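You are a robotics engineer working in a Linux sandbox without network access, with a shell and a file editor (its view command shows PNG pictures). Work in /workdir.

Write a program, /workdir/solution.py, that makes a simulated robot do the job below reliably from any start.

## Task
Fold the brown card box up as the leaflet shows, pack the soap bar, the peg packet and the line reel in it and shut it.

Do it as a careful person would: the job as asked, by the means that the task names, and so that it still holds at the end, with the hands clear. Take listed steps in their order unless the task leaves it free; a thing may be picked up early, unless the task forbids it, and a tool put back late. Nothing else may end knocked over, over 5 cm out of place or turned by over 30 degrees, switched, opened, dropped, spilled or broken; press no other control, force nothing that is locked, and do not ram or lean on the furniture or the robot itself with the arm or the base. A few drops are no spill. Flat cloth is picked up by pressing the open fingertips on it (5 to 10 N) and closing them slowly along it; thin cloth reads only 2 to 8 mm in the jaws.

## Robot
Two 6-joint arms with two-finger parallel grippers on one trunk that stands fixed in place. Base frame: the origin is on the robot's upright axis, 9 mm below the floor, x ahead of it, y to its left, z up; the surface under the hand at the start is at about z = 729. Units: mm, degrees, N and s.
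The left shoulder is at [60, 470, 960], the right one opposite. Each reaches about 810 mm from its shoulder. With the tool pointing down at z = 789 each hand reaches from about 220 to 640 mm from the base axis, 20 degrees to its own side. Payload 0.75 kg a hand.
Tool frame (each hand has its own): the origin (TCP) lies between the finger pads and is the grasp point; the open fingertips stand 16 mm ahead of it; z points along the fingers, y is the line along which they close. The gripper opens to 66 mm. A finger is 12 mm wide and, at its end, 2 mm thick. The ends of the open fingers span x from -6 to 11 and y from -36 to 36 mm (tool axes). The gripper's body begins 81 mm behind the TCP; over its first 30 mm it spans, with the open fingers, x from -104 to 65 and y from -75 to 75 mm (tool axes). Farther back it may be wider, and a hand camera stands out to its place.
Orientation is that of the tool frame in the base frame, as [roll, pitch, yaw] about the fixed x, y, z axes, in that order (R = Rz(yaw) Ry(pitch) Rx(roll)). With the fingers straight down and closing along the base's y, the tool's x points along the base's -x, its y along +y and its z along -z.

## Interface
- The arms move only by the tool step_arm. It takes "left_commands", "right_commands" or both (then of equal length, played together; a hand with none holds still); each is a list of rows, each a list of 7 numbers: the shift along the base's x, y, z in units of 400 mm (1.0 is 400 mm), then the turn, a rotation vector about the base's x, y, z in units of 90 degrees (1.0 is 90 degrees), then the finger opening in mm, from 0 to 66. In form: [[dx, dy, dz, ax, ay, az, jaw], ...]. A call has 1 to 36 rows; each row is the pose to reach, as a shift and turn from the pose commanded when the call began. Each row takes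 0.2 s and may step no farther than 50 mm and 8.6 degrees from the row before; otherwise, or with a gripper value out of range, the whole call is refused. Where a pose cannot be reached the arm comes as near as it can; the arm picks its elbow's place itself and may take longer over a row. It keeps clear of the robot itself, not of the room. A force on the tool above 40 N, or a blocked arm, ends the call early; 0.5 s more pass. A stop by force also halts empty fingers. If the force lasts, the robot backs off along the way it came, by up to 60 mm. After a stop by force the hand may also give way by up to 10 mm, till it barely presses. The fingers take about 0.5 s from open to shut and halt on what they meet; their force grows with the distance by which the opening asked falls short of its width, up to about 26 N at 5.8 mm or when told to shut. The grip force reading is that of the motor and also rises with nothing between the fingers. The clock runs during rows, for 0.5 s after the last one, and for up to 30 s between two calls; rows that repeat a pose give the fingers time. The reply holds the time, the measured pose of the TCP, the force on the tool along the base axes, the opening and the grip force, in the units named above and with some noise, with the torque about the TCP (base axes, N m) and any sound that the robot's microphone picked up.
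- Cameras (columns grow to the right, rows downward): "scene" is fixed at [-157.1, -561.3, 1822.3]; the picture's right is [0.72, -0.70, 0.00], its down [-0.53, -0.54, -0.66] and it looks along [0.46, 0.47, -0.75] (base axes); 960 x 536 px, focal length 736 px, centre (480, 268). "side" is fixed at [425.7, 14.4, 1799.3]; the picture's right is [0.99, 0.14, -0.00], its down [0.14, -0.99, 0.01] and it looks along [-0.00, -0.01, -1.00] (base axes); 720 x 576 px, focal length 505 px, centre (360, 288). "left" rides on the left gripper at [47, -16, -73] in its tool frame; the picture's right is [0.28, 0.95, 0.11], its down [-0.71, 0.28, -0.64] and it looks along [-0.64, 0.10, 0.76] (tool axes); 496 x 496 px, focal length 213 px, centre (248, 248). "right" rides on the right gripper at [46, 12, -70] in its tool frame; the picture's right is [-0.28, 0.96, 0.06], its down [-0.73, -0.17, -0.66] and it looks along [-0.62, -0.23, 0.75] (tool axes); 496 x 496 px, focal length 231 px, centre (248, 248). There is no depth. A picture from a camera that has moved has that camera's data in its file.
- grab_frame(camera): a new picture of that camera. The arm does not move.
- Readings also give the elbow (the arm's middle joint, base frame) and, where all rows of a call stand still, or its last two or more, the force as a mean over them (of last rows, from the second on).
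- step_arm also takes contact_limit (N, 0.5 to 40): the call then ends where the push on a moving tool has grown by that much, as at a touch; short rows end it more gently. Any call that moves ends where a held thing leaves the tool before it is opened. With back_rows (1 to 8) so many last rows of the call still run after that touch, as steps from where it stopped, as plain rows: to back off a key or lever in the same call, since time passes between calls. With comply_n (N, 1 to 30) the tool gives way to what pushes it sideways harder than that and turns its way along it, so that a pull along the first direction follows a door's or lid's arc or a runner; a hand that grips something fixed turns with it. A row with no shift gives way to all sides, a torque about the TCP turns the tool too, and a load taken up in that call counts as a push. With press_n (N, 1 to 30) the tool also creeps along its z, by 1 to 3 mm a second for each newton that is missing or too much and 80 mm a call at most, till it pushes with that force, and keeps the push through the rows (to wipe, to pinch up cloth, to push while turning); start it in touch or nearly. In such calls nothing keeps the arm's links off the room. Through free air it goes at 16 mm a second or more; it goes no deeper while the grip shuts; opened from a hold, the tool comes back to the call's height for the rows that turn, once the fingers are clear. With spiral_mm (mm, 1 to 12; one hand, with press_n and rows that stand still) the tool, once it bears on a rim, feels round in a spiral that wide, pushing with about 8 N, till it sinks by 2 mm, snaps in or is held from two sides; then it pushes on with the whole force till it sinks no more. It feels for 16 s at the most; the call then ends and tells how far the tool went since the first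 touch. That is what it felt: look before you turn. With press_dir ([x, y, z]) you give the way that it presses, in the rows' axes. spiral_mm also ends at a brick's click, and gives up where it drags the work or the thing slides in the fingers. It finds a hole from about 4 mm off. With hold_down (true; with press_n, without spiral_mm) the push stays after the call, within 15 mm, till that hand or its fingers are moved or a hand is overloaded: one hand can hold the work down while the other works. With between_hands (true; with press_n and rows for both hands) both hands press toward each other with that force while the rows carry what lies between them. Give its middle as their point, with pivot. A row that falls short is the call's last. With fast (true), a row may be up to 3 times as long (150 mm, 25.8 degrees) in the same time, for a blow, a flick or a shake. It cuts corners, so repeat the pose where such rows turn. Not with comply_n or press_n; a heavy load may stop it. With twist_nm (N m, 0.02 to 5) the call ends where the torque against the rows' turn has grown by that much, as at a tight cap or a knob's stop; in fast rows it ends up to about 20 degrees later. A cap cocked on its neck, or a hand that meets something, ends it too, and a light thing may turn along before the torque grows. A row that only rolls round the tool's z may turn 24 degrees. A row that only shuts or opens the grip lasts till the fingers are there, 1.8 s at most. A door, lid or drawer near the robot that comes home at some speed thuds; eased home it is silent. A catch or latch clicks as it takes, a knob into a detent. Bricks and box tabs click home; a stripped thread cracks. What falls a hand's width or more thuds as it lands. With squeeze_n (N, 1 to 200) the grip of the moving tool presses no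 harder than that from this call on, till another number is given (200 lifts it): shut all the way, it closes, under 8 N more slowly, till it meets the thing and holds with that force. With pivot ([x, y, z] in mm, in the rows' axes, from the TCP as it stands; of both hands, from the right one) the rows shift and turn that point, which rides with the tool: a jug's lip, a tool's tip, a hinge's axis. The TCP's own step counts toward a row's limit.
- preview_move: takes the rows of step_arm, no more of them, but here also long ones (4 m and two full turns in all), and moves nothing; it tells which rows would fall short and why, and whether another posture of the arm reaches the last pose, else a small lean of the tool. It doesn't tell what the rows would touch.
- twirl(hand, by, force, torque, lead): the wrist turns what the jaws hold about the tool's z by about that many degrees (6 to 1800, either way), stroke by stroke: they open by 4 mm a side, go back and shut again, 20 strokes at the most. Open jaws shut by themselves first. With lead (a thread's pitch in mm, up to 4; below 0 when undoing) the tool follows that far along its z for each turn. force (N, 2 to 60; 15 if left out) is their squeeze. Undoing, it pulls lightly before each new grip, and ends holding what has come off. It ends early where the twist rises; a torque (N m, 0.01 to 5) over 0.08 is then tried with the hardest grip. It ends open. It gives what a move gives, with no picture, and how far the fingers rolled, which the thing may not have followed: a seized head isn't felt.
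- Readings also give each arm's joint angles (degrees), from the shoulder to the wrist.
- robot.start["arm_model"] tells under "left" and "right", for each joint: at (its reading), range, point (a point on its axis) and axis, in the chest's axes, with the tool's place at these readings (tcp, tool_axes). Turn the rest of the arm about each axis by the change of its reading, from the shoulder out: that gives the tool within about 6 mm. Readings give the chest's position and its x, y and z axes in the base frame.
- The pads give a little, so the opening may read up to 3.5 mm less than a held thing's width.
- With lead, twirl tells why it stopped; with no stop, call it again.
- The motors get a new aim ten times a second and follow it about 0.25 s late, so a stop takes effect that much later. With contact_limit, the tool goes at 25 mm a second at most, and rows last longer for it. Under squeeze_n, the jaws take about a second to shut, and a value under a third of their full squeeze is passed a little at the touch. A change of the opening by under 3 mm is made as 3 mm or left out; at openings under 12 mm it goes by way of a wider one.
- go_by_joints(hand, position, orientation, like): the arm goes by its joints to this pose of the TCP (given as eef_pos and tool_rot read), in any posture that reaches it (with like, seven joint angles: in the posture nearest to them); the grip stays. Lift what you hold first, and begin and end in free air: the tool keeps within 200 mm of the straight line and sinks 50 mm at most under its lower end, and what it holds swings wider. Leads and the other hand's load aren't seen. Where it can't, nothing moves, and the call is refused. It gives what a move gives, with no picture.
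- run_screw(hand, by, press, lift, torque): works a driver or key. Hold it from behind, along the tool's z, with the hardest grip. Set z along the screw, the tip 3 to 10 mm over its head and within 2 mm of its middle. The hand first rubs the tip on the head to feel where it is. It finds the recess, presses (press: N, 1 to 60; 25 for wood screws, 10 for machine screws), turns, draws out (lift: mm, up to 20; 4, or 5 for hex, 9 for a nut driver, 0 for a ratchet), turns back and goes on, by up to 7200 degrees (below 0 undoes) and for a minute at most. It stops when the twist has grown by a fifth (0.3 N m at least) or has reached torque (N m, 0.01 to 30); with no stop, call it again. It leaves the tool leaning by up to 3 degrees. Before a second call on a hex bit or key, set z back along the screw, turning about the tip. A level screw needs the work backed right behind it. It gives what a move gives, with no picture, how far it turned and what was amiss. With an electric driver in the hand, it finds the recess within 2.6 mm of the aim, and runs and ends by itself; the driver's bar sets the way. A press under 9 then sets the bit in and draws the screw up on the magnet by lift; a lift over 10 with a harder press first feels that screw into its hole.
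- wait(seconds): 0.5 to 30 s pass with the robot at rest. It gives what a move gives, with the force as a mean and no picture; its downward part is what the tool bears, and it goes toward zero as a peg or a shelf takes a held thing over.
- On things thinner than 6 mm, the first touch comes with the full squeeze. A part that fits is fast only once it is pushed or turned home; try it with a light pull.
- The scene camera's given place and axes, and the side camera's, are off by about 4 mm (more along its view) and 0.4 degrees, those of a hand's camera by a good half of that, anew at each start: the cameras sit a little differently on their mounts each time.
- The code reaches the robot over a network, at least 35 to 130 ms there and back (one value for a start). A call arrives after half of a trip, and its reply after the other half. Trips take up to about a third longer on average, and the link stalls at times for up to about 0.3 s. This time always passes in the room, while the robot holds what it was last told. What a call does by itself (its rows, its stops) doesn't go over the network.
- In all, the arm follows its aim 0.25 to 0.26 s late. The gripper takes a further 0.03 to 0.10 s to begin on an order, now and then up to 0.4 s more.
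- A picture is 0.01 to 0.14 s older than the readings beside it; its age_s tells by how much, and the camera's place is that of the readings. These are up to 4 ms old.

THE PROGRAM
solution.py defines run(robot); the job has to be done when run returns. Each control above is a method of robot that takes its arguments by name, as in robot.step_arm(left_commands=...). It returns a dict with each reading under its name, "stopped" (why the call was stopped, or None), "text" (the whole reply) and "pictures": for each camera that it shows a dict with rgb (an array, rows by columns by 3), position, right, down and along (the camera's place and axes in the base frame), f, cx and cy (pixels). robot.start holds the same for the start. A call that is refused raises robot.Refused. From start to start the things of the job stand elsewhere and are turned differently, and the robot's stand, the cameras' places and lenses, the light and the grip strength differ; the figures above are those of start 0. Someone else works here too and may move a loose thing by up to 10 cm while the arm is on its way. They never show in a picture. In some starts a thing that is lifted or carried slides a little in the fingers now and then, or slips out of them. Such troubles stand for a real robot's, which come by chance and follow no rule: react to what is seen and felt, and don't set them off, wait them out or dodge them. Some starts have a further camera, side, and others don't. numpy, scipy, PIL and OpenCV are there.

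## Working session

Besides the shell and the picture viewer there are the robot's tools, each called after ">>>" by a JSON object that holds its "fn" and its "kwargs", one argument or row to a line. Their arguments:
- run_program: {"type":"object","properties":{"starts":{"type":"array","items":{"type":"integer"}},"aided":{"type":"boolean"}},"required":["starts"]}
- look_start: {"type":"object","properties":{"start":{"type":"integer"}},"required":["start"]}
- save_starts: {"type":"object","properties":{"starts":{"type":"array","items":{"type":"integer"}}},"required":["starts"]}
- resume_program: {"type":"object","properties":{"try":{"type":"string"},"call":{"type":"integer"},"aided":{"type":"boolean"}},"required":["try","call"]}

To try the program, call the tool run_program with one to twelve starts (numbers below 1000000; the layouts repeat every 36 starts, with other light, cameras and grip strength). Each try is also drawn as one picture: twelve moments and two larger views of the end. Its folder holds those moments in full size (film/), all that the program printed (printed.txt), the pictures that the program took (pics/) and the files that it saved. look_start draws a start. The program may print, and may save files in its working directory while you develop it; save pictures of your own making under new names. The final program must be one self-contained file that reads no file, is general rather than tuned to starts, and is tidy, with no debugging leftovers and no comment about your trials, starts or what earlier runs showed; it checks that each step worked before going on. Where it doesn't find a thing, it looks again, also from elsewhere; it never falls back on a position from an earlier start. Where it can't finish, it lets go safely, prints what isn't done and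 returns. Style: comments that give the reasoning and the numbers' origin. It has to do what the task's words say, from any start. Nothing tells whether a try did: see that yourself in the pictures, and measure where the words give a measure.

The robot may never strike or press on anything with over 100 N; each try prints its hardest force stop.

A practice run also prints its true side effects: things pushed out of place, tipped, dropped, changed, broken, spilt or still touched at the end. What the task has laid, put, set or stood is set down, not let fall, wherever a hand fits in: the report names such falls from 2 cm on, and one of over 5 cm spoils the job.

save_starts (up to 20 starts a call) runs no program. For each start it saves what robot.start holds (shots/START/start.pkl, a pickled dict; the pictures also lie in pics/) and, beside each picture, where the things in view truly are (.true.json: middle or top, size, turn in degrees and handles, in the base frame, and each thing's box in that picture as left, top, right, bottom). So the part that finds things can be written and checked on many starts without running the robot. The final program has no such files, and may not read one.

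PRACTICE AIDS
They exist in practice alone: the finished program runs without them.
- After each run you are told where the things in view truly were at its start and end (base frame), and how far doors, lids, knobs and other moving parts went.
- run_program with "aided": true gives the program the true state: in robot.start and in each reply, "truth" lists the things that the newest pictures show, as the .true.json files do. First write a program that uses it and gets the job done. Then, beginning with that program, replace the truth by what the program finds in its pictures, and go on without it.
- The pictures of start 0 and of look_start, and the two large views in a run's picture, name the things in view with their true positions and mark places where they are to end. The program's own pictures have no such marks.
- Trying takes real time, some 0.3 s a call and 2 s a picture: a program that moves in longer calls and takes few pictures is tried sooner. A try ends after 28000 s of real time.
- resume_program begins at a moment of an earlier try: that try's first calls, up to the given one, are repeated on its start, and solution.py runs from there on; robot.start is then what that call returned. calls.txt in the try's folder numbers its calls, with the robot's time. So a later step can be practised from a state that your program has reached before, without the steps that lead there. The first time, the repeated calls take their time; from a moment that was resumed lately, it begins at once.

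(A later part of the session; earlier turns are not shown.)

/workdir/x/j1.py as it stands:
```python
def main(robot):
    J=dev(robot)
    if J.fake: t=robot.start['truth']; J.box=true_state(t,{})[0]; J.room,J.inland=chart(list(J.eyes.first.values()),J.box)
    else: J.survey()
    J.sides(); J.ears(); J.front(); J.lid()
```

View /workdir/v/a.png

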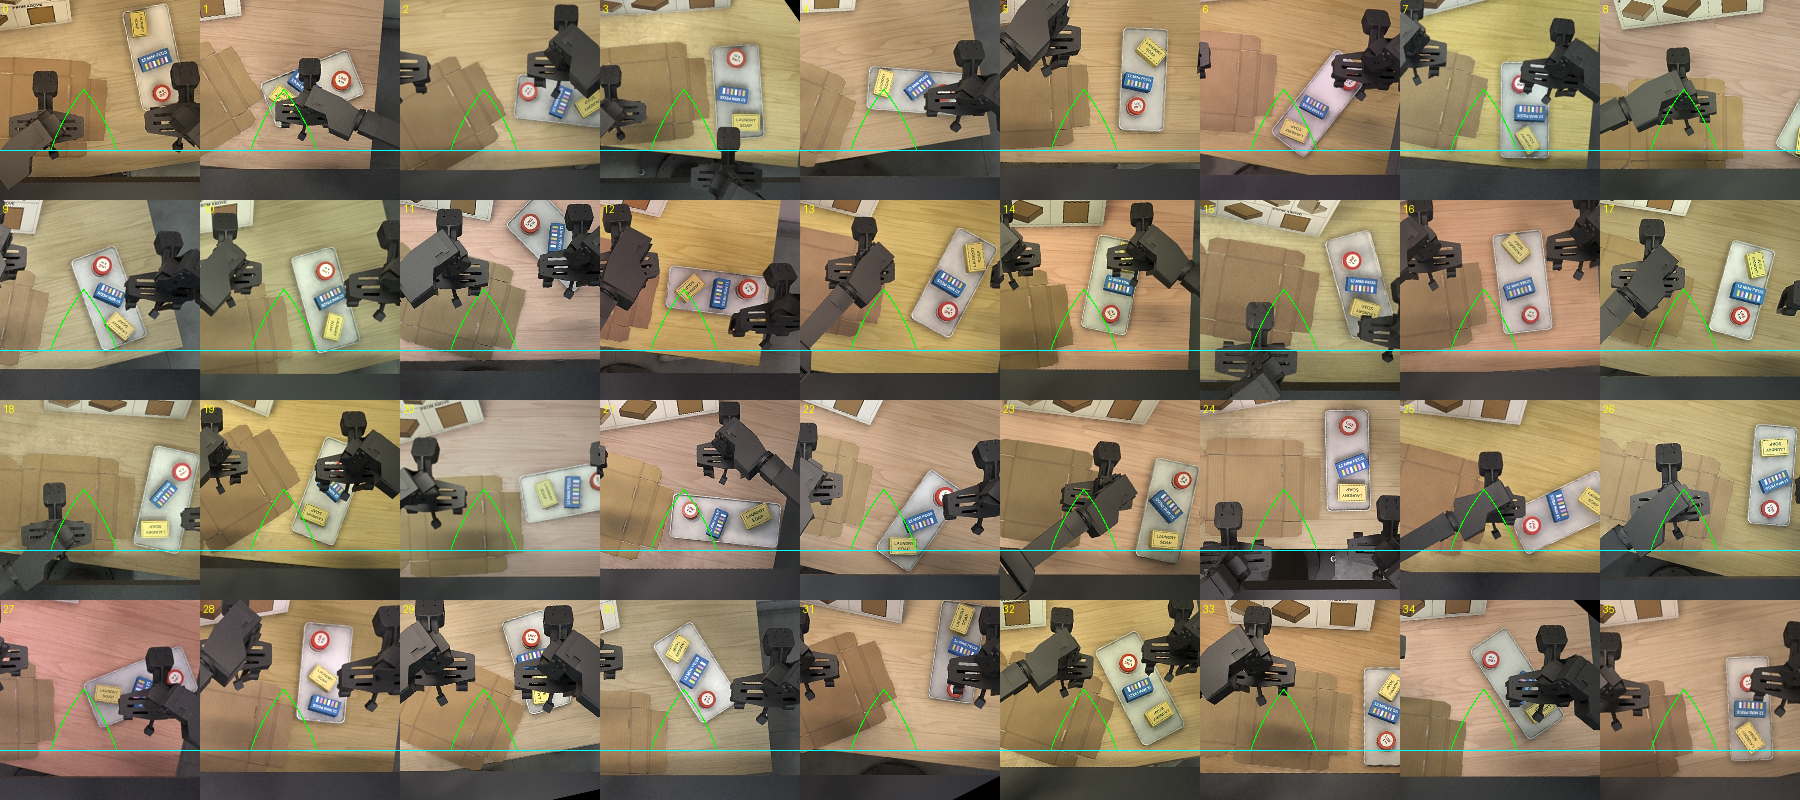

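```bash
cd /workdir && wc -l src/*.py dev.py x/j1.py && cat src/f_job.py
```

```text
   84 src/a_base.py
  242 src/b_arm.py
  248 src/c_model.py
  190 src/d_eyes.py
   46 src/d_goods.py
   58 src/e_fold.py
  642 src/f_job.py
  139 dev.py
    5 x/j1.py
 1654 total
# ---------------------------------------------------------------- the job

TILTS = (0, -10, 10, -18, 18, -25, 25)
PLACES = {"soap bar": (-33, -22), "peg packet": (0, 46), "line reel": (48, -22)}
DOWN = np.diag([-1.0, 1, -1])


class Folder:
    def __init__(self, robot):
        self.robot = robot
        self.hands = Hands(robot)
        self.eyes = Eyes(robot, self.hands.arms)
        self.arm = self.hands.left
        self.box, self.angles = None, {}

    def upright(self, point, roll=0):
        """The hand pointing down at a point, rolled from the arm's own heading."""
        return pose(point, turn(Z, heading(point - self.arm.shoulder) + roll) @ DOWN)

    def park(self, arm):
        self.arm = arm
        self.hands.travel(arm.hand, (self.upright(arm.shoulder + [270, 0, 0]), 66), 940)
        self.arm = self.hands.left

    def vantage(self, roll, rng):
        """A leaning pose of the hand, with about this roll, from which its camera sees much of the blank."""
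        rim = self.rim()
        for _ in range(600):
            at = apply(self.box, rng.uniform([-200, -330, 60], [150, 200, 150]))
            lean = turn(Y, rng.uniform(-40, 35)) @ turn(X, rng.uniform(-35, 35))
            goal = pose(at, turn(Z, heading(at - self.arm.shoulder)) @ lean @ turn(Z, roll) @ DOWN)
            hull = apply(goal, HULL)
            if self.eyes.shows(self.arm.hand, goal, rim).sum() > 140 and 210 < hull[:, 0].min() and hull[:, 0].max() < 545 and self.arm.strain([(goal, 66)], self.box[2, 3] + 40) < 3:
                return goal, 66

    def survey(self):
        """Find the blank, and learn the errors of both arms and all cameras from pictures of it."""
        eyes, rng = self.eyes, np.random.default_rng(0)
        views = list(eyes.first.values())
        self.box, clear = search(views, 721, {})
        for arm, other, rolls in ((self.hands.right, self.hands.left, np.linspace(-130, 130, 8)), (self.hands.left, self.hands.right, np.linspace(130, -130, 10))):
            self.park(other)
            self.arm = arm
            views += [eyes.view(camera) for camera in eyes.fixed]
            for roll in rolls:
                self.box, trust = eyes.calibrate(views, self.box)
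                goal = self.vantage(roll, rng)
                if goal:
                    self.hands.travel(arm.hand, goal, self.box[2, 3] + 140)
                    views.append(eyes.view(arm.hand))
        self.box, trust = eyes.calibrate(views, self.box, True)
        for view in views:
            view.place = eyes.place(view)
        self.room, self.inland = chart(views, self.box)
        self.dump("survey", views)
        self.note(round(clear, 1), len(views), np.sort(trust)[:4], np.sort([v.support for v in views])[:3], self.hands.left.error, self.hands.right.error)

    def overlook(self, name):
        """Hold the open hand over a crease, a little outside it, so that the camera sees the flap move sideways."""
        parent, point, axis, _ = CUT[name]
        at = apply(self.box @ frames(self.angles)[parent], [*point, 0] + 60 * (name != "base") * np.cross(Z, axis))
        at = np.array([np.clip(at[0], 250, 520), at[1], self.box[2, 3] + 150])
        out = (at - self.arm.shoulder) * [1, 1, 0]
        beyond = max(0, np.linalg.norm(out) - 530)
        roll = 0 if beyond > 20 else wrap(heading(self.arm.true()[:3, 1]) - 90 - heading(out))
        self.hands.travel(self.arm.hand, (self.upright(at - beyond * unit(out), np.clip(roll, -160, 160)), 66), 0)

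    def look(self, *worked):
        for _ in range(3):
            self.overlook(worked[0] if worked else "base")
            before = self.box
            self.see([self.eyes.view(camera) for camera in [self.arm.hand] + self.eyes.fixed], worked)
            if self.support > 0.5 and self.amiss(before) < 45:
                return
        raise Failed("the box is not to be seen")

    def see(self, views, worked):
        found = [track(views, self.box, self.angles, worked)]
        if found[0][2] < 0.58:
            box = search(views, self.box[2, 3], self.angles, branch(worked))[0]
            found.append(track(views, box, self.angles, worked))
        self.box, self.angles, self.support = max(found, key=lambda state: state[2])

    def angle(self, name):
        return self.angles.get(name, 0)

    def raised(self, name):
        return self.angle(name) + (0.88 * self.angle("inner") if name == "top" else 0)

    def move(self, goals, pace=10, touching=False, rest=1, **options):
        options.setdefault('squeeze_n', 200)
        return self.hands.move(pace, () if touching else HANDS, rest, options, **{self.arm.hand: goals})

    def rim(self):
        t = panel_poses(self.box, self.angles)[EDGE_PANEL]
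        return np.einsum("nij,nj->ni", t[:, :3, :3], EDGE_PLACE) + t[:, :3, 3]

    def travel(self, goal):
        shift, spin = gap(self.arm.true(), goal[0])
        near = np.linalg.norm(shift[:2]) < 25 and np.linalg.norm(spin) < 0.6
        return self.hands.travel(self.arm.hand, goal, 0 if near else self.rim()[:, 2].max() + 45)

    def strain(self, goals):
        rim = self.rim()
        p = np.concatenate([apply(inverse(goal), rim) for goal, _ in goals])[:, None]
        room = np.maximum(BLOCKS[..., 0] - p, p - BLOCKS[..., 1]).max(2).min()
        if self.arm.hand == "left":
            hull = np.concatenate([apply(goal, HULL) for goal, _ in goals])
            foot = hull - (hull[:, 2:] - self.box[2, 3]) * 0.3 * X
            room = min(room, self.room[cells(foot[foot[:, 1] > 150])].min(initial=50) / 3)
        return self.arm.strain(goals, self.box[2, 3]) + 3 * max(0, 5 - room)

    def tips(self, c):
        """Inner and outer fingertip in the plane across a crease: (outward, up)."""
        return apply(inverse(c.frame) @ self.arm.true(), [[c.corner, s * c.flip * self.arm.opening / 2, 16] for s in (-1, 1)])[:, 1:]

    def crease(self, name, path, along=0.0, tilts=TILTS):
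        """The way to hold the hand at a crease that makes path(crease) easiest for the arm."""
        best = None
        for tilt in tilts:
            for flip in (1, -1):
                c = Crease(self.box, self.angles, name, along, tilt, flip)
                goals = path(c)
                cost = self.strain(goals) + abs(tilt) / 5 + abs(self.arm.posture(goals[0][0])[0] - self.arm.q).max() / 200
                if best is None or cost < best[0]:
                    best = cost, c, tilt, flip
        if best[0] < 12 or tilts is TILTS:
            self.note("crease", name, round(best[0], 1), best[2:])
        best[1].cost = best[0]
        return best[1]

    def amiss(self, target, box=None):
        """How far the blank's ends lie from where they should."""
        ends = [[0, -150, 0], [0, 250, 0]]
        return np.linalg.norm(apply(target, ends) - apply(self.box if box is None else box, ends), axis=1).max()

    def drag(self, target, within=16):
        """Slide the blank under a fingertip; it trails like a sledge, so the place of the finger steers it."""
        def outcome(point):
            step, yaw = (apply(target, point) - apply(self.box, point)) / 10, heading(self.box[:3, 0])
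            for _ in range(10):
                lever = turn(Z, yaw) @ (point - [0, 55, 0])
                yaw += np.degrees(np.cross(lever, step)[2] / (lever @ lever + 150 ** 2))
            return pose(apply(target, point), turn(Z, yaw)) @ pose(-point)

        def stroke(point):
            down = self.upright(apply(self.box, point))
            return [(down, 0), (outcome(point) @ inverse(self.box) @ down, 0)]

        for _ in range(6):
            if self.amiss(target) < within:
                return
            points = [np.array([u, v, 17.0]) for u in (-60, 0, 60) for v in (-60, 0, 55, 115, 190, 270)]
            down, there = stroke(min(points, key=lambda p: self.amiss(target, outcome(p)) + 5 * self.arm.strain(stroke(p), self.box[2, 3])))
            self.travel(lifted(down, 8))
            self.move(down, 4, True)
            self.arm.push = -6 * Z
            self.move([down, there], 15, True)
            self.arm.push = 0 * Z
            self.move(lifted(there, 30), 15)
            self.box = there[0] @ inverse(down[0]) @ self.box
            self.look()

    def settle(self, goal, within=0.8):
        """Repeat a move in free air until the friction's leftover is small."""
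        for _ in range(3):
            if np.linalg.norm(apply(self.arm.true(), TIP) - apply(goal[0], TIP)) < within:
                break
            self.move(goal)

    def pin(self, down, aside=0 * Z, force=17):
        self.travel((pose(aside + 5 * Z) @ down[0], down[1]))
        self.settle(lifted(down, 4))
        self.move(down, 4, True, 0)
        self.arm.push = -force * Z
        self.move([down, down], 4, True, 0)

    def slope(self, c):
        inner, outer = self.tips(c)
        return heading(outer - inner)

    def bite(self, c, inset, width):
        """Take the edge of a flat flap, with the outer fingertip right on the table."""
        card, span = self.tips(c)[0, 1], inset + width - 1.5
        self.move([c.pinned(inset, -1.5, span)] * 2 + [c.pinned(inset, -5, span, up=2)], 20, True, 0)
        level = np.degrees((self.tips(c)[1, 1] - card) / span)
        lean = level + 0.5
        self.move([c.pinned(inset, lean, span)] * 2, 20, True, 0)
        self.move([c.pinned(inset, lean, span, width + 0.5)] * 2, 20, True, 0, squeeze_n=8)
        held = self.arm.opening
        for _ in range(8):
            if self.arm.opening < held - 1.5:
                break
            lean -= np.clip(self.slope(c) - level, 0.25, 0.6)
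            self.move([c.pinned(inset, lean, span, width + 0.5)], 20, True, 0, squeeze_n=8)
        self.note("bite", *np.round([level, lean, self.slope(c), held, self.arm.opening], 1))

    def peel(self, name, width, along=0.0, hold=5):
        """Lift a flap by its edge."""
        begin = max(0, self.raised(name))
        flat = begin < 5
        edge = polar(width, begin, CARD / 2)
        inset = min(11 if flat else 15, 63.5 - edge[0])
        for top in (48, 42, 36, 28, 20):
            c = self.crease(name, lambda c: [c.pinned(inset, lean, inset + edge[0] - 8) for lean in np.linspace(0, top, 7)], along, (0,) if flat else TILTS)
            if c.cost < 12:
                break
        self.pin(c.pinned(inset, -1.5, min(66, inset + edge[0] + 5 + begin / 4)), 9 * (name == "front") * c.frame[:3, 1])
        span = inset + edge[0] - 1.5
        if flat:
            self.bite(c, inset, edge[0])
        else:
            self.move([c.pinned(inset, -2, span + 1)], 20, True, 0)
            self.move([c.pinned(inset, -2, span, span - 10)] * 3, 20, True, 0, squeeze_n=8)
        self.feel(c)
        left, high = self.arm.opening + 1 - edge[0], 0 if flat else edge[1] + 1
        course = []
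        for rise in np.r_[np.arange(1.5, 24, 1.5), np.arange(24, 90, 4)] if flat else np.arange(3, 90, 4):
            line = polar(width, begin * (not flat) + rise, CARD / 2) + [left, -CARD / 2]
            span = np.sqrt(line @ line - high ** 2)
            lean = heading(line) - heading([span, high])
            if lean < top and (left > 0.5 or not course):
                course.append((lean, span - 1))
        self.move([c.pinned(inset, lean, span, min(width - 1.5, span - 5)) for lean, span in course], 20, True, 0, squeeze_n=9)
        self.robot.wait(seconds=hold)
        self.feel(c, name)
        back = course[:-8:-1] if self.arm.grip > 2 else course[-1:]
        self.move([c.pinned(inset, *step) for step in back], 20, True, 0, squeeze_n=9)
        self.arm.push = 0 * Z
        lean, span = back[-1]
        aside = -6 if name == "front" else 4
        self.move([c.pinned(inset, lean, span, up=6)] * 3 + [c.pinned(inset, lean, 66, up=6)] * 2 + [c.pinned(4, lean, 66, up=5), c.pinned(4, 0, 66, up=5), c.pinned(aside, 0, 66, up=25)], 15, squeeze_n=9)
        self.look(name)

    def lift(self, name, width, along=0.0):
        for _ in range(7):
            if self.raised(name) > 38:
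                return
            self.peel(name, width, along)
        raise Failed("not raised")

    def fold(self, name, width, most, enough, along=0.0, hold=8):
        self.lift(name, width, along)
        for _ in range(4):
            if self.raised(name) > enough:
                return
            self.lay(name, width, most, along, hold)

    def lay(self, name, width, most, along=0.0, hold=0):
        """Pin behind a half raised flap; shut and roll the jaws so that the outer finger lays it over."""
        begin = self.raised(name)
        edge = polar(width, begin, CARD / 2)
        inset = min(60 - max(edge[0], 2), 52)

        def course(top):
            steep = min(most, 90 + top)
            for angle in np.linspace(begin, most, 16):
                lean = top * np.clip((angle - 65) / (steep - 70), 0, 1)
                if angle <= steep:
                    yield angle, lean, (polar(width, angle, CARD / 2) + [inset, -CARD / 2]) @ polar(1, lean)
                else:
                    line = polar(polar(inset, top)[1] * (1.03 - (angle - steep) / 250), angle, CARD / 2) + [inset, -CARD / 2]
                    yield angle, heading(line), np.linalg.norm(line)

        top = min(45, width + 45 - inset)
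        while True:
            c = self.crease(name, lambda c: [c.pinned(inset, lean, o) for _, lean, o in list(course(top))[::2]], along)
            if c.cost < 12 or top < 20:
                break
            top -= 6
        steps = list(course(top))
        self.note(np.round([inset, top, *steps[-1]]))
        self.pin(c.pinned(inset, 0, min(66, steps[0][2] + 10)))
        self.move([c.pinned(inset, lean, o) for _, lean, o in steps], 20, True, 1, squeeze_n=22)
        if hold:
            self.robot.wait(seconds=hold)
        self.feel(c, name)
        back = [step for step in steps[::-2] if step[0] > 0.5 * most]
        self.arm.push = -12 * Z
        self.move([c.pinned(inset, lean, o) for _, lean, o in back] + [c.pinned(inset, back[-1][1], 66)], 20, True, 0)
        self.arm.push = 0 * Z
        self.move([c.hand([-inset, 8], back[-1][1], 66, -1), c.hand([-min(inset, 28), 25], 0, 66, -1)], 15)
        self.look(*[n for n in branch([name]) if n == name or n[0] == "ear"])

    def ear(self, s, e, top=146, tip=5):
        name = ("ear", s, e)
        stands = self.angles["side", s]
        corner = apply(self.box, [s * HALF_U, e * EAR_V, 0])

        def held(way, side, angle, jaw=0, out=0, load=0):
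            flip, tilt = way
            r = turn(Z, s * e * tilt) @ np.array([np.cross(flip * Z, -s * X), flip * Z, -s * X]).T
            tipped = about(corner, self.box[:3, 0], e * tip * np.interp(load, [0, 12, 130], [0, 0.6, 1]))
            at = [s * (146 - 22 + out), e * (EAR_V + 30 - tilt / 6), 0]
            return tipped @ self.box @ frames({("side", s): side, name: angle})[name] @ pose(at - r @ TIP, r), jaw
< truncated lines 307-367 >
...WALL, most, hold=3 if most < 140 else 8)

    def ears(self):
        place = self.spot(400, 320, keep=45)
        for e in (1, -1):
            for s in (1, -1):
                for _ in range(3):
                    if self.angle(("ear", s, e)) < 76:
                        if self.amiss(place) > 30:
                            self.shift(place)
                        self.ear(s, e)
        for s in (-1, 1):
            self.shift(self.spot(380, 310), [("side", s)], 3)

    def front(self):
        self.fold("top", 56.5, 146, 79)
        for _ in range(6):
            if self.angle("front") < 45:
                self.peel("front", 52.5, hold=8)
        if self.angle("front") < 35:
            raise Failed("the front wall does not rise")
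        self.shift(self.beside_tray())
        self.tuck()

    def lid(self):
        place = self.spot(400, 195)
        for name, *fold in ((("wing", -1), 42.9, 165, 92, 15), (("wing", 1), 42.9, 165, 92, 15), ("flap", 42.4, 118, 58)):
            if self.amiss(place) > 30:
                self.shift(place)
            self.fold(name, *fold)
        self.back_wall()

    def hold_down(self, point):
        """Press the shut left hand on the card."""
        at = apply(self.box, [*point, 17])
        down = (pose(at, turn(Z, heading(at - self.arm.shoulder)) @ np.diag([-1.0, 1, -1])), 0)
        self.travel(lifted(down, 8))
        self.move(down, 4, True)
        self.arm.push = -12 * Z
        self.move([down, down], 4, True)
        return down

    def tuck(self):
        """Push the front wall upright, roll its inner half over the ears and squeeze the two together."""
        down = self.hold_down((20, 105))
        self.arm = self.hands.right
        self.look("front")
        front, self.hands.clicks = self.angle("front"), 0

        def astride(jaw, up=3, lean=2):
            return c.hand([-6 - (jaw < 40) * jaw / 5, up], lean, 0, 0, jaw)

        def straddle(up):
            jaw = np.clip(self.arm.opening + 6, 18, 32)
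            self.move([astride(jaw, up)] * 2, 5)
            self.settle(astride(jaw, up), 1.5)

        c = min((self.crease("front", lambda c: [erecting(c, front), erecting(c, 88)] + rolling(c)[1::2], along) for along in (0, -20, -40)), key=lambda c: max(c.cost, 5))
        self.travel(lifted(erecting(c, front, 30), 35))
        self.settle(erecting(c, front, 6), 1.5)
        for wall in [*np.linspace(front + 8, 88, 4), 88, 88, 88]:
            self.move(erecting(c, wall), 6, True, 0)
            if self.arm.insist(7) < 1.5 and wall == 88:
                break
        self.feel(c, "front")
        for goal in rolling(c):
            self.move(goal, 4, True, 0)
            self.arm.insist(12)
        self.feel(c, "front")
        self.arm.load = 0 * Z
        for _ in range(6):
            if not 12 < self.arm.opening < 36:
                break
            straddle(3)
            self.move([astride(0, lean=lean) for lean in [2] * 6 + [0, -2, -4, -6] + [-8] * 8], 5, True)
            self.feel(c, "front")
        self.hands.left.push = 0 * Z
        self.hands.move(left=[lifted(down, 30), pose([0, 150, 150]) @ down[0]])
        for _ in range(4):
            if self.hands.clicks > 1 or self.arm.opening > 20:
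                break
            straddle(7)
            for squeeze in (200, 6, 3):
                self.move([astride(0, 8, 0)] * 9, 5, True, squeeze_n=squeeze)
            self.feel(c, "front")
        self.move([(self.arm.true(), 66)] * 3 + [astride(66, 75, 0)])
        if self.hands.clicks:
            self.angles.update({"front": 90, "top": 86, "inner": 93, **{name: 90 for s in (-1, 1) for name in (("side", s), ("ear", s, -1))}})
        self.look(*["front", "inner"] * (not self.hands.clicks))
        self.park(self.arm)

    def shift(self, target, walls=(("side", -1), ("side", 1)), nudge=0):
        """Take the blank by a wall and slide it to a pose."""
        def held(c, a, f=0, jaw=0, r=25):
            t, jaw = c.hand(polar(r, a), a - 90, 0, 0, jaw)
            return blend(self.box, target, f) @ inverse(self.box) @ t, jaw

        def cost(way):
            c = Crease(self.box, self.angles, *way)
            return max(self.strain([held(c, 90)]), self.arm.strain([held(c, 90, f) for f in (0, 0.5, 1)] + [held(c, 90, 1, r=70)], self.box[2, 3])) + abs(way[1]) / 20 + abs(way[2]) / 10

        way = min([(wall, along, tilt, flip) for wall in walls for along in (0, -45) for tilt in (0, -20, 20) for flip in (1, -1)], key=cost)
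        self.note(way, cost(way))
        c, stands = Crease(self.box, self.angles, *way), self.angle(way[0])
        self.travel(held(c, stands, 0, 40, 60))
        self.move([held(c, stands, 0, 40)] + [held(c, stands, f) for f in (0, 0, 0, 0.25, 0.5, 0.75, 1)] + [held(c, 90 + nudge, 1)] * 3
                  + [held(c, 90, 1, 30)] * 2 + [held(c, 90, 1, 30, 70)], 12)
        self.box = target
        self.look()

    def back_wall(self):
        """Tip the whole box over its back crease while the table holds the lid; then slide it to a pose."""
        hinge = apply(self.box, [0, HALF_V, 0])

        def held(way, tipped, jaw=0, back=0):
            s, flip, tilt = way
            c = Crease(self.box, self.angles, ("side", s), 10, tilt, flip)
            t = c.hand([0, 25], 0, 0)[0] @ pose(-back * Z)
            return pose(min(tipped / 5, 3) * Z) @ about(hinge, self.box[:3, 0], -tipped) @ t, jaw

        way = min([(s, flip, s * tilt) for s in (-1, 1) for flip in (1, -1) for tilt in (25, 35, 45)],
                  key=lambda way: self.arm.strain([held(way, a) for a in range(0, 91, 15)], self.box[2, 3]))
        self.note(way, self.arm.strain([held(way, a) for a in range(0, 91, 15)], self.box[2, 3]), held(way, 0)[0][:3, 2])
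        self.travel(held(way, 0, 40, 50))
        self.move([held(way, 0, 40)] + [held(way, 0)] * 3 + [held(way, a) for a in np.linspace(0, 93, 20)], 20, True)
        self.robot.wait(seconds=8)
        self.feel(None, "back")
        self.move([held(way, a) for a in np.linspace(90, 0, 14)] + [held(way, 0, 30)] * 2 + [held(way, 0, 30, 60)], 15)
        self.look("back")

    def use(self, arm):
        """Work with this arm from now on; the other one gets out of its way."""
        if arm is not self.arm:
            self.park(self.arm)
            self.arm = arm

    def resting(self, thing):
        """A thing's pose let down on what lies under it: the box's floor, the tray or the table."""
        boxed = abs(apply(inverse(self.box), thing[:3, 3])[:2]).max() < HALF_V
        height = CARD / 2 if boxed else 2.6 if self.room[cells(thing[:3, 3])] < 0 else -CARD / 2
        return pose([*thing[:2, 3], self.box[2, 3] + height], thing[:3, :3])

    def seek(self, name):
        """Look for a thing with the fixed cameras, then with the hands' cameras from several places."""
        self.park(self.arm)
        stations = [("right", 390, -170), ("right", 470, -130), ("right", 300, -250), ("left", 300, 90), ("left", *self.box[:2, 3])]
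        found = []
        for camera, *point in [[camera] for camera in self.eyes.fixed] + stations:
            if point:
                self.use(self.hands.arms[camera])
                self.travel((self.upright(np.array([*point, 950])), 66))
            found.append(locate(self.eyes.view(camera), name, [450, -70, self.box[2, 3] + TALL], 400))
            self.found(name, camera, found[-1])
            if found[-1][0] > 1.6:
                break
        return self.resting(max(found, key=lambda option: option[0])[1])

    def halfway(self):
        """A free place on the table that both hands reach."""
        points = np.mgrid[290:421:5, -60:121:5, 0:1].reshape(3, -1).T + (self.box[2, 3] - CARD / 2) * Z
        near = np.linalg.norm(points[:, None, :2] - self.rim()[:, :2], axis=2).min(1)
        room = np.min([self.room[cells(points)], self.inland[cells(points)] + 10, near - 20], 0)
        far = np.max([np.linalg.norm(points - arm.shoulder, axis=1) for arm in self.hands.arms.values()], 0)
        return points[np.argmin(far + 4 * np.maximum(0, 65 - room) + abs(points[:, 0] - 310))]

    def carriage(self, name, thing):
        """The easiest way to take a thing: the arm, the hand's pose on the thing, and where it goes (its slot, else halfway)."""
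        slot, halfway = self.box @ pose([*PLACES[name], CARD / 2]), self.halfway()
        holds = []
        for tilt, skew, spin in np.ndindex(9, 3, 12):
            tilt, skew, spin = 9 * tilt - 36, 7 * skew - 7, 30 * spin
            if name == "line reel" or spin % 180 == 0:
                r = turn(Z, spin) @ turn(Y, tilt) @ turn(X, skew) @ DOWN
                holds.append((abs(tilt) / 7 + abs(skew) / 2, spin, pose((12 + abs(tilt) / 20 + abs(skew) / 2.5) * Z - r @ (TIP - 8 * Z), r)))
        best, working = (np.inf,), self.arm
        for cost, spin, hold in sorted(holds, key=lambda option: option[0]):
            take = thing @ hold
            for self.arm in self.hands.arms.values():
                if cost < best[0] and np.linalg.norm(apply(take, -200 * Z) - self.arm.shoulder) < 600:
                    swing = heading(halfway - self.arm.shoulder) - heading(thing[:3, 3] - self.arm.shoulder)
                    targets = [(0, slot @ pose(r=turn(Z, a - spin))) for a in (0, 180)]
                    targets += [(8, pose(halfway, turn(Z, swing + a) @ thing[:3, :3])) for a in (0, -50, 50)]
                    for detour, target in targets:
                        if cost + detour < best[0] and np.linalg.norm(apply(target @ hold, -200 * Z) - self.arm.shoulder) < 600:
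                            path = [(pose(up * Z) @ blend(take, target @ hold, f), 0) for f, up in ((0, 0), (0, 60), (0.3, 60), (0.7, 60), (1, 60), (1, 0))]
                            total = cost + detour + self.strain(path) + np.linalg.norm(gap(thing, target)[1]) / 3
                            best = min(best, (total, self.arm, hold, target), key=lambda option: option[0])
        self.arm = working
        if best[0] > 100:
            raise Failed(f"the {name} lies out of reach")
        self.note("carry", name, round(best[0], 1), best[1].hand, best[2][:3, 2].round(2), best[3][:2, 3])
        return best[1:]

    def carry(self, take, put, width, rise):
        """Pick a thing up and set it down; tell whether it came along."""
        wide = min(66, width + 11)
        self.move(lifted((take, wide), 26))
        self.settle(lifted((take, wide), 26))
        self.move(lifted((take, wide), 8), 6, True)
        held = self.arm.true()[2, 3] < take[2, 3] + 12
        if held:
            self.move([(take, wide)] * 2, 6, True, 0)
            self.move([(take, 0)] * 7, 6, True, squeeze_n=10)
            self.hands.carrying = True
            for goal, pace in ((lifted((take, 0), rise), 10), (lifted((put, 0), rise), 20), ((put, 0), 8)):
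                self.feel()
                held = held and self.arm.opening > width - 10 and not self.move(goal, pace, squeeze_n=10)
            self.hands.carrying = False
        here = self.arm.true(), min(66, self.arm.opening + 10) if held else wide
        self.move([here] * 3 + [lifted(here, 60)], 15)
        return held

    def stow(self, name, thing=None):
        """Bring a thing to its slot in the box, with a close look before each grasp; tell where it lies."""
        for _ in range(10):
            thing = self.seek(name) if thing is None else thing
            arm, hold, _ = self.carriage(name, thing)
            self.use(arm)
            self.travel((thing @ hold @ pose(-75 * Z), 66))
            fit, top, width = locate(self.eyes.view(arm.hand), name, thing[:3, 3] + TALL * Z, 110)
            self.found(name, arm.hand, (fit, top, width))
            moved, thing = np.linalg.norm((top - thing)[:2, 3]) > 20, self.resting(top)
            off = inverse(self.box @ pose([*PLACES[name], 0])) @ thing
            if fit < 1:
                thing = None
            elif abs(off[:2, 3]).max() < 8 and (name == "line reel" or abs(off[1, 0]) < 0.2):
                return thing
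            elif not moved:
                arm, hold, target = self.carriage(name, thing)
                self.use(arm)
                self.travel((thing @ hold @ pose(-75 * Z), 66))
                clear = all(apply(inverse(self.box), t[:3, 3])[1] < -HALF_V for t in (thing, target))
                thing = target if self.carry(thing @ hold, target @ hold, width, 38 if clear else 64) else thing
        raise Failed(f"the {name} is not packed")

    def pack(self):
        packed = {name: self.stow(name) for name in GOODS}
        self.look()
        for name, thing in packed.items():
            self.stow(name, thing)

    def shut(self):
        """The left hand pushes the lid over; the right one first stops the box from sliding, then tucks the flap in."""
        left, right = self.hands.left, self.hands.right
        self.arm = right
        stop = lambda c, away=0: c.hand([3 + away, 30 + away], -45, 0)
        horn = lambda c, out, up=60, lean=-25: c.hand([out, up], lean, 0)
        front = self.crease("front", lambda c: [stop(c), horn(c, -18)])
        self.travel(stop(front, 15))
        self.move(stop(front))
        self.arm = left
        begin = self.angle("back")

        def at(c, back, lid=0, along=150, away=0):
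            if back + lid < 68:
                return c.hand(polar(220, back, CARD / 2) - polar(18, 68, -2) + [away, 0], -45, 0)
            return c.hand(polar(WALL, back) + polar(along, back + lid, CARD / 2 + 2) + [away, 0], -45 + lid / 4, 0)

        course = [(a,) for a in np.linspace(begin - 8, 80, 8)] + [(90, 5, 130), (92, 20, 100), (92, 38, 80), (91, 54, 66), (90, 66, 60)]
        c = self.crease("back", lambda c: [at(c, begin - 10, away=40)] + [at(c, *k) for k in course[8::2]])
        self.travel(at(c, begin - 10, away=40))
        self.move([at(c, *k) for k in course], 15, True)
        self.look("over", keep=True)
        self.arm = right
        self.move([horn(front, 25, 45, -35), horn(front, 20)])
        right.push = 2 * self.box[:3, 1]
        left.push = -3 * Z
        for out in (5, -5, -12, -18):
            self.hands.move(6, (), left=at(c, 90, 66, 60), right=horn(front, out))
            self.feel(front)
            self.look("horn", keep=True)
        for lid, lean in ((72, -32), (77, -40), (83, -45)):
            self.hands.move(6, (), left=at(c, 90, lid, 60), right=horn(front, -18, 56, lean))
            self.feel(front)
            self.look("horn", keep=True)
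        right.push = 0 * Z
        self.move([horn(front, 10, 70, -45), horn(front, 90, 130, -30)], 20)
        self.arm = left
        self.look("horn", keep=True)
        self.move(at(c, 90, 91, 60), 5, True)
        self.robot.wait(seconds=10)
        self.look("pressed", keep=True)
        left.push = 0 * Z
        self.move(lifted(at(c, 90, 91, 60), 150))
        self.look("free")
        self.robot.wait(seconds=30)
        self.look("free")
```

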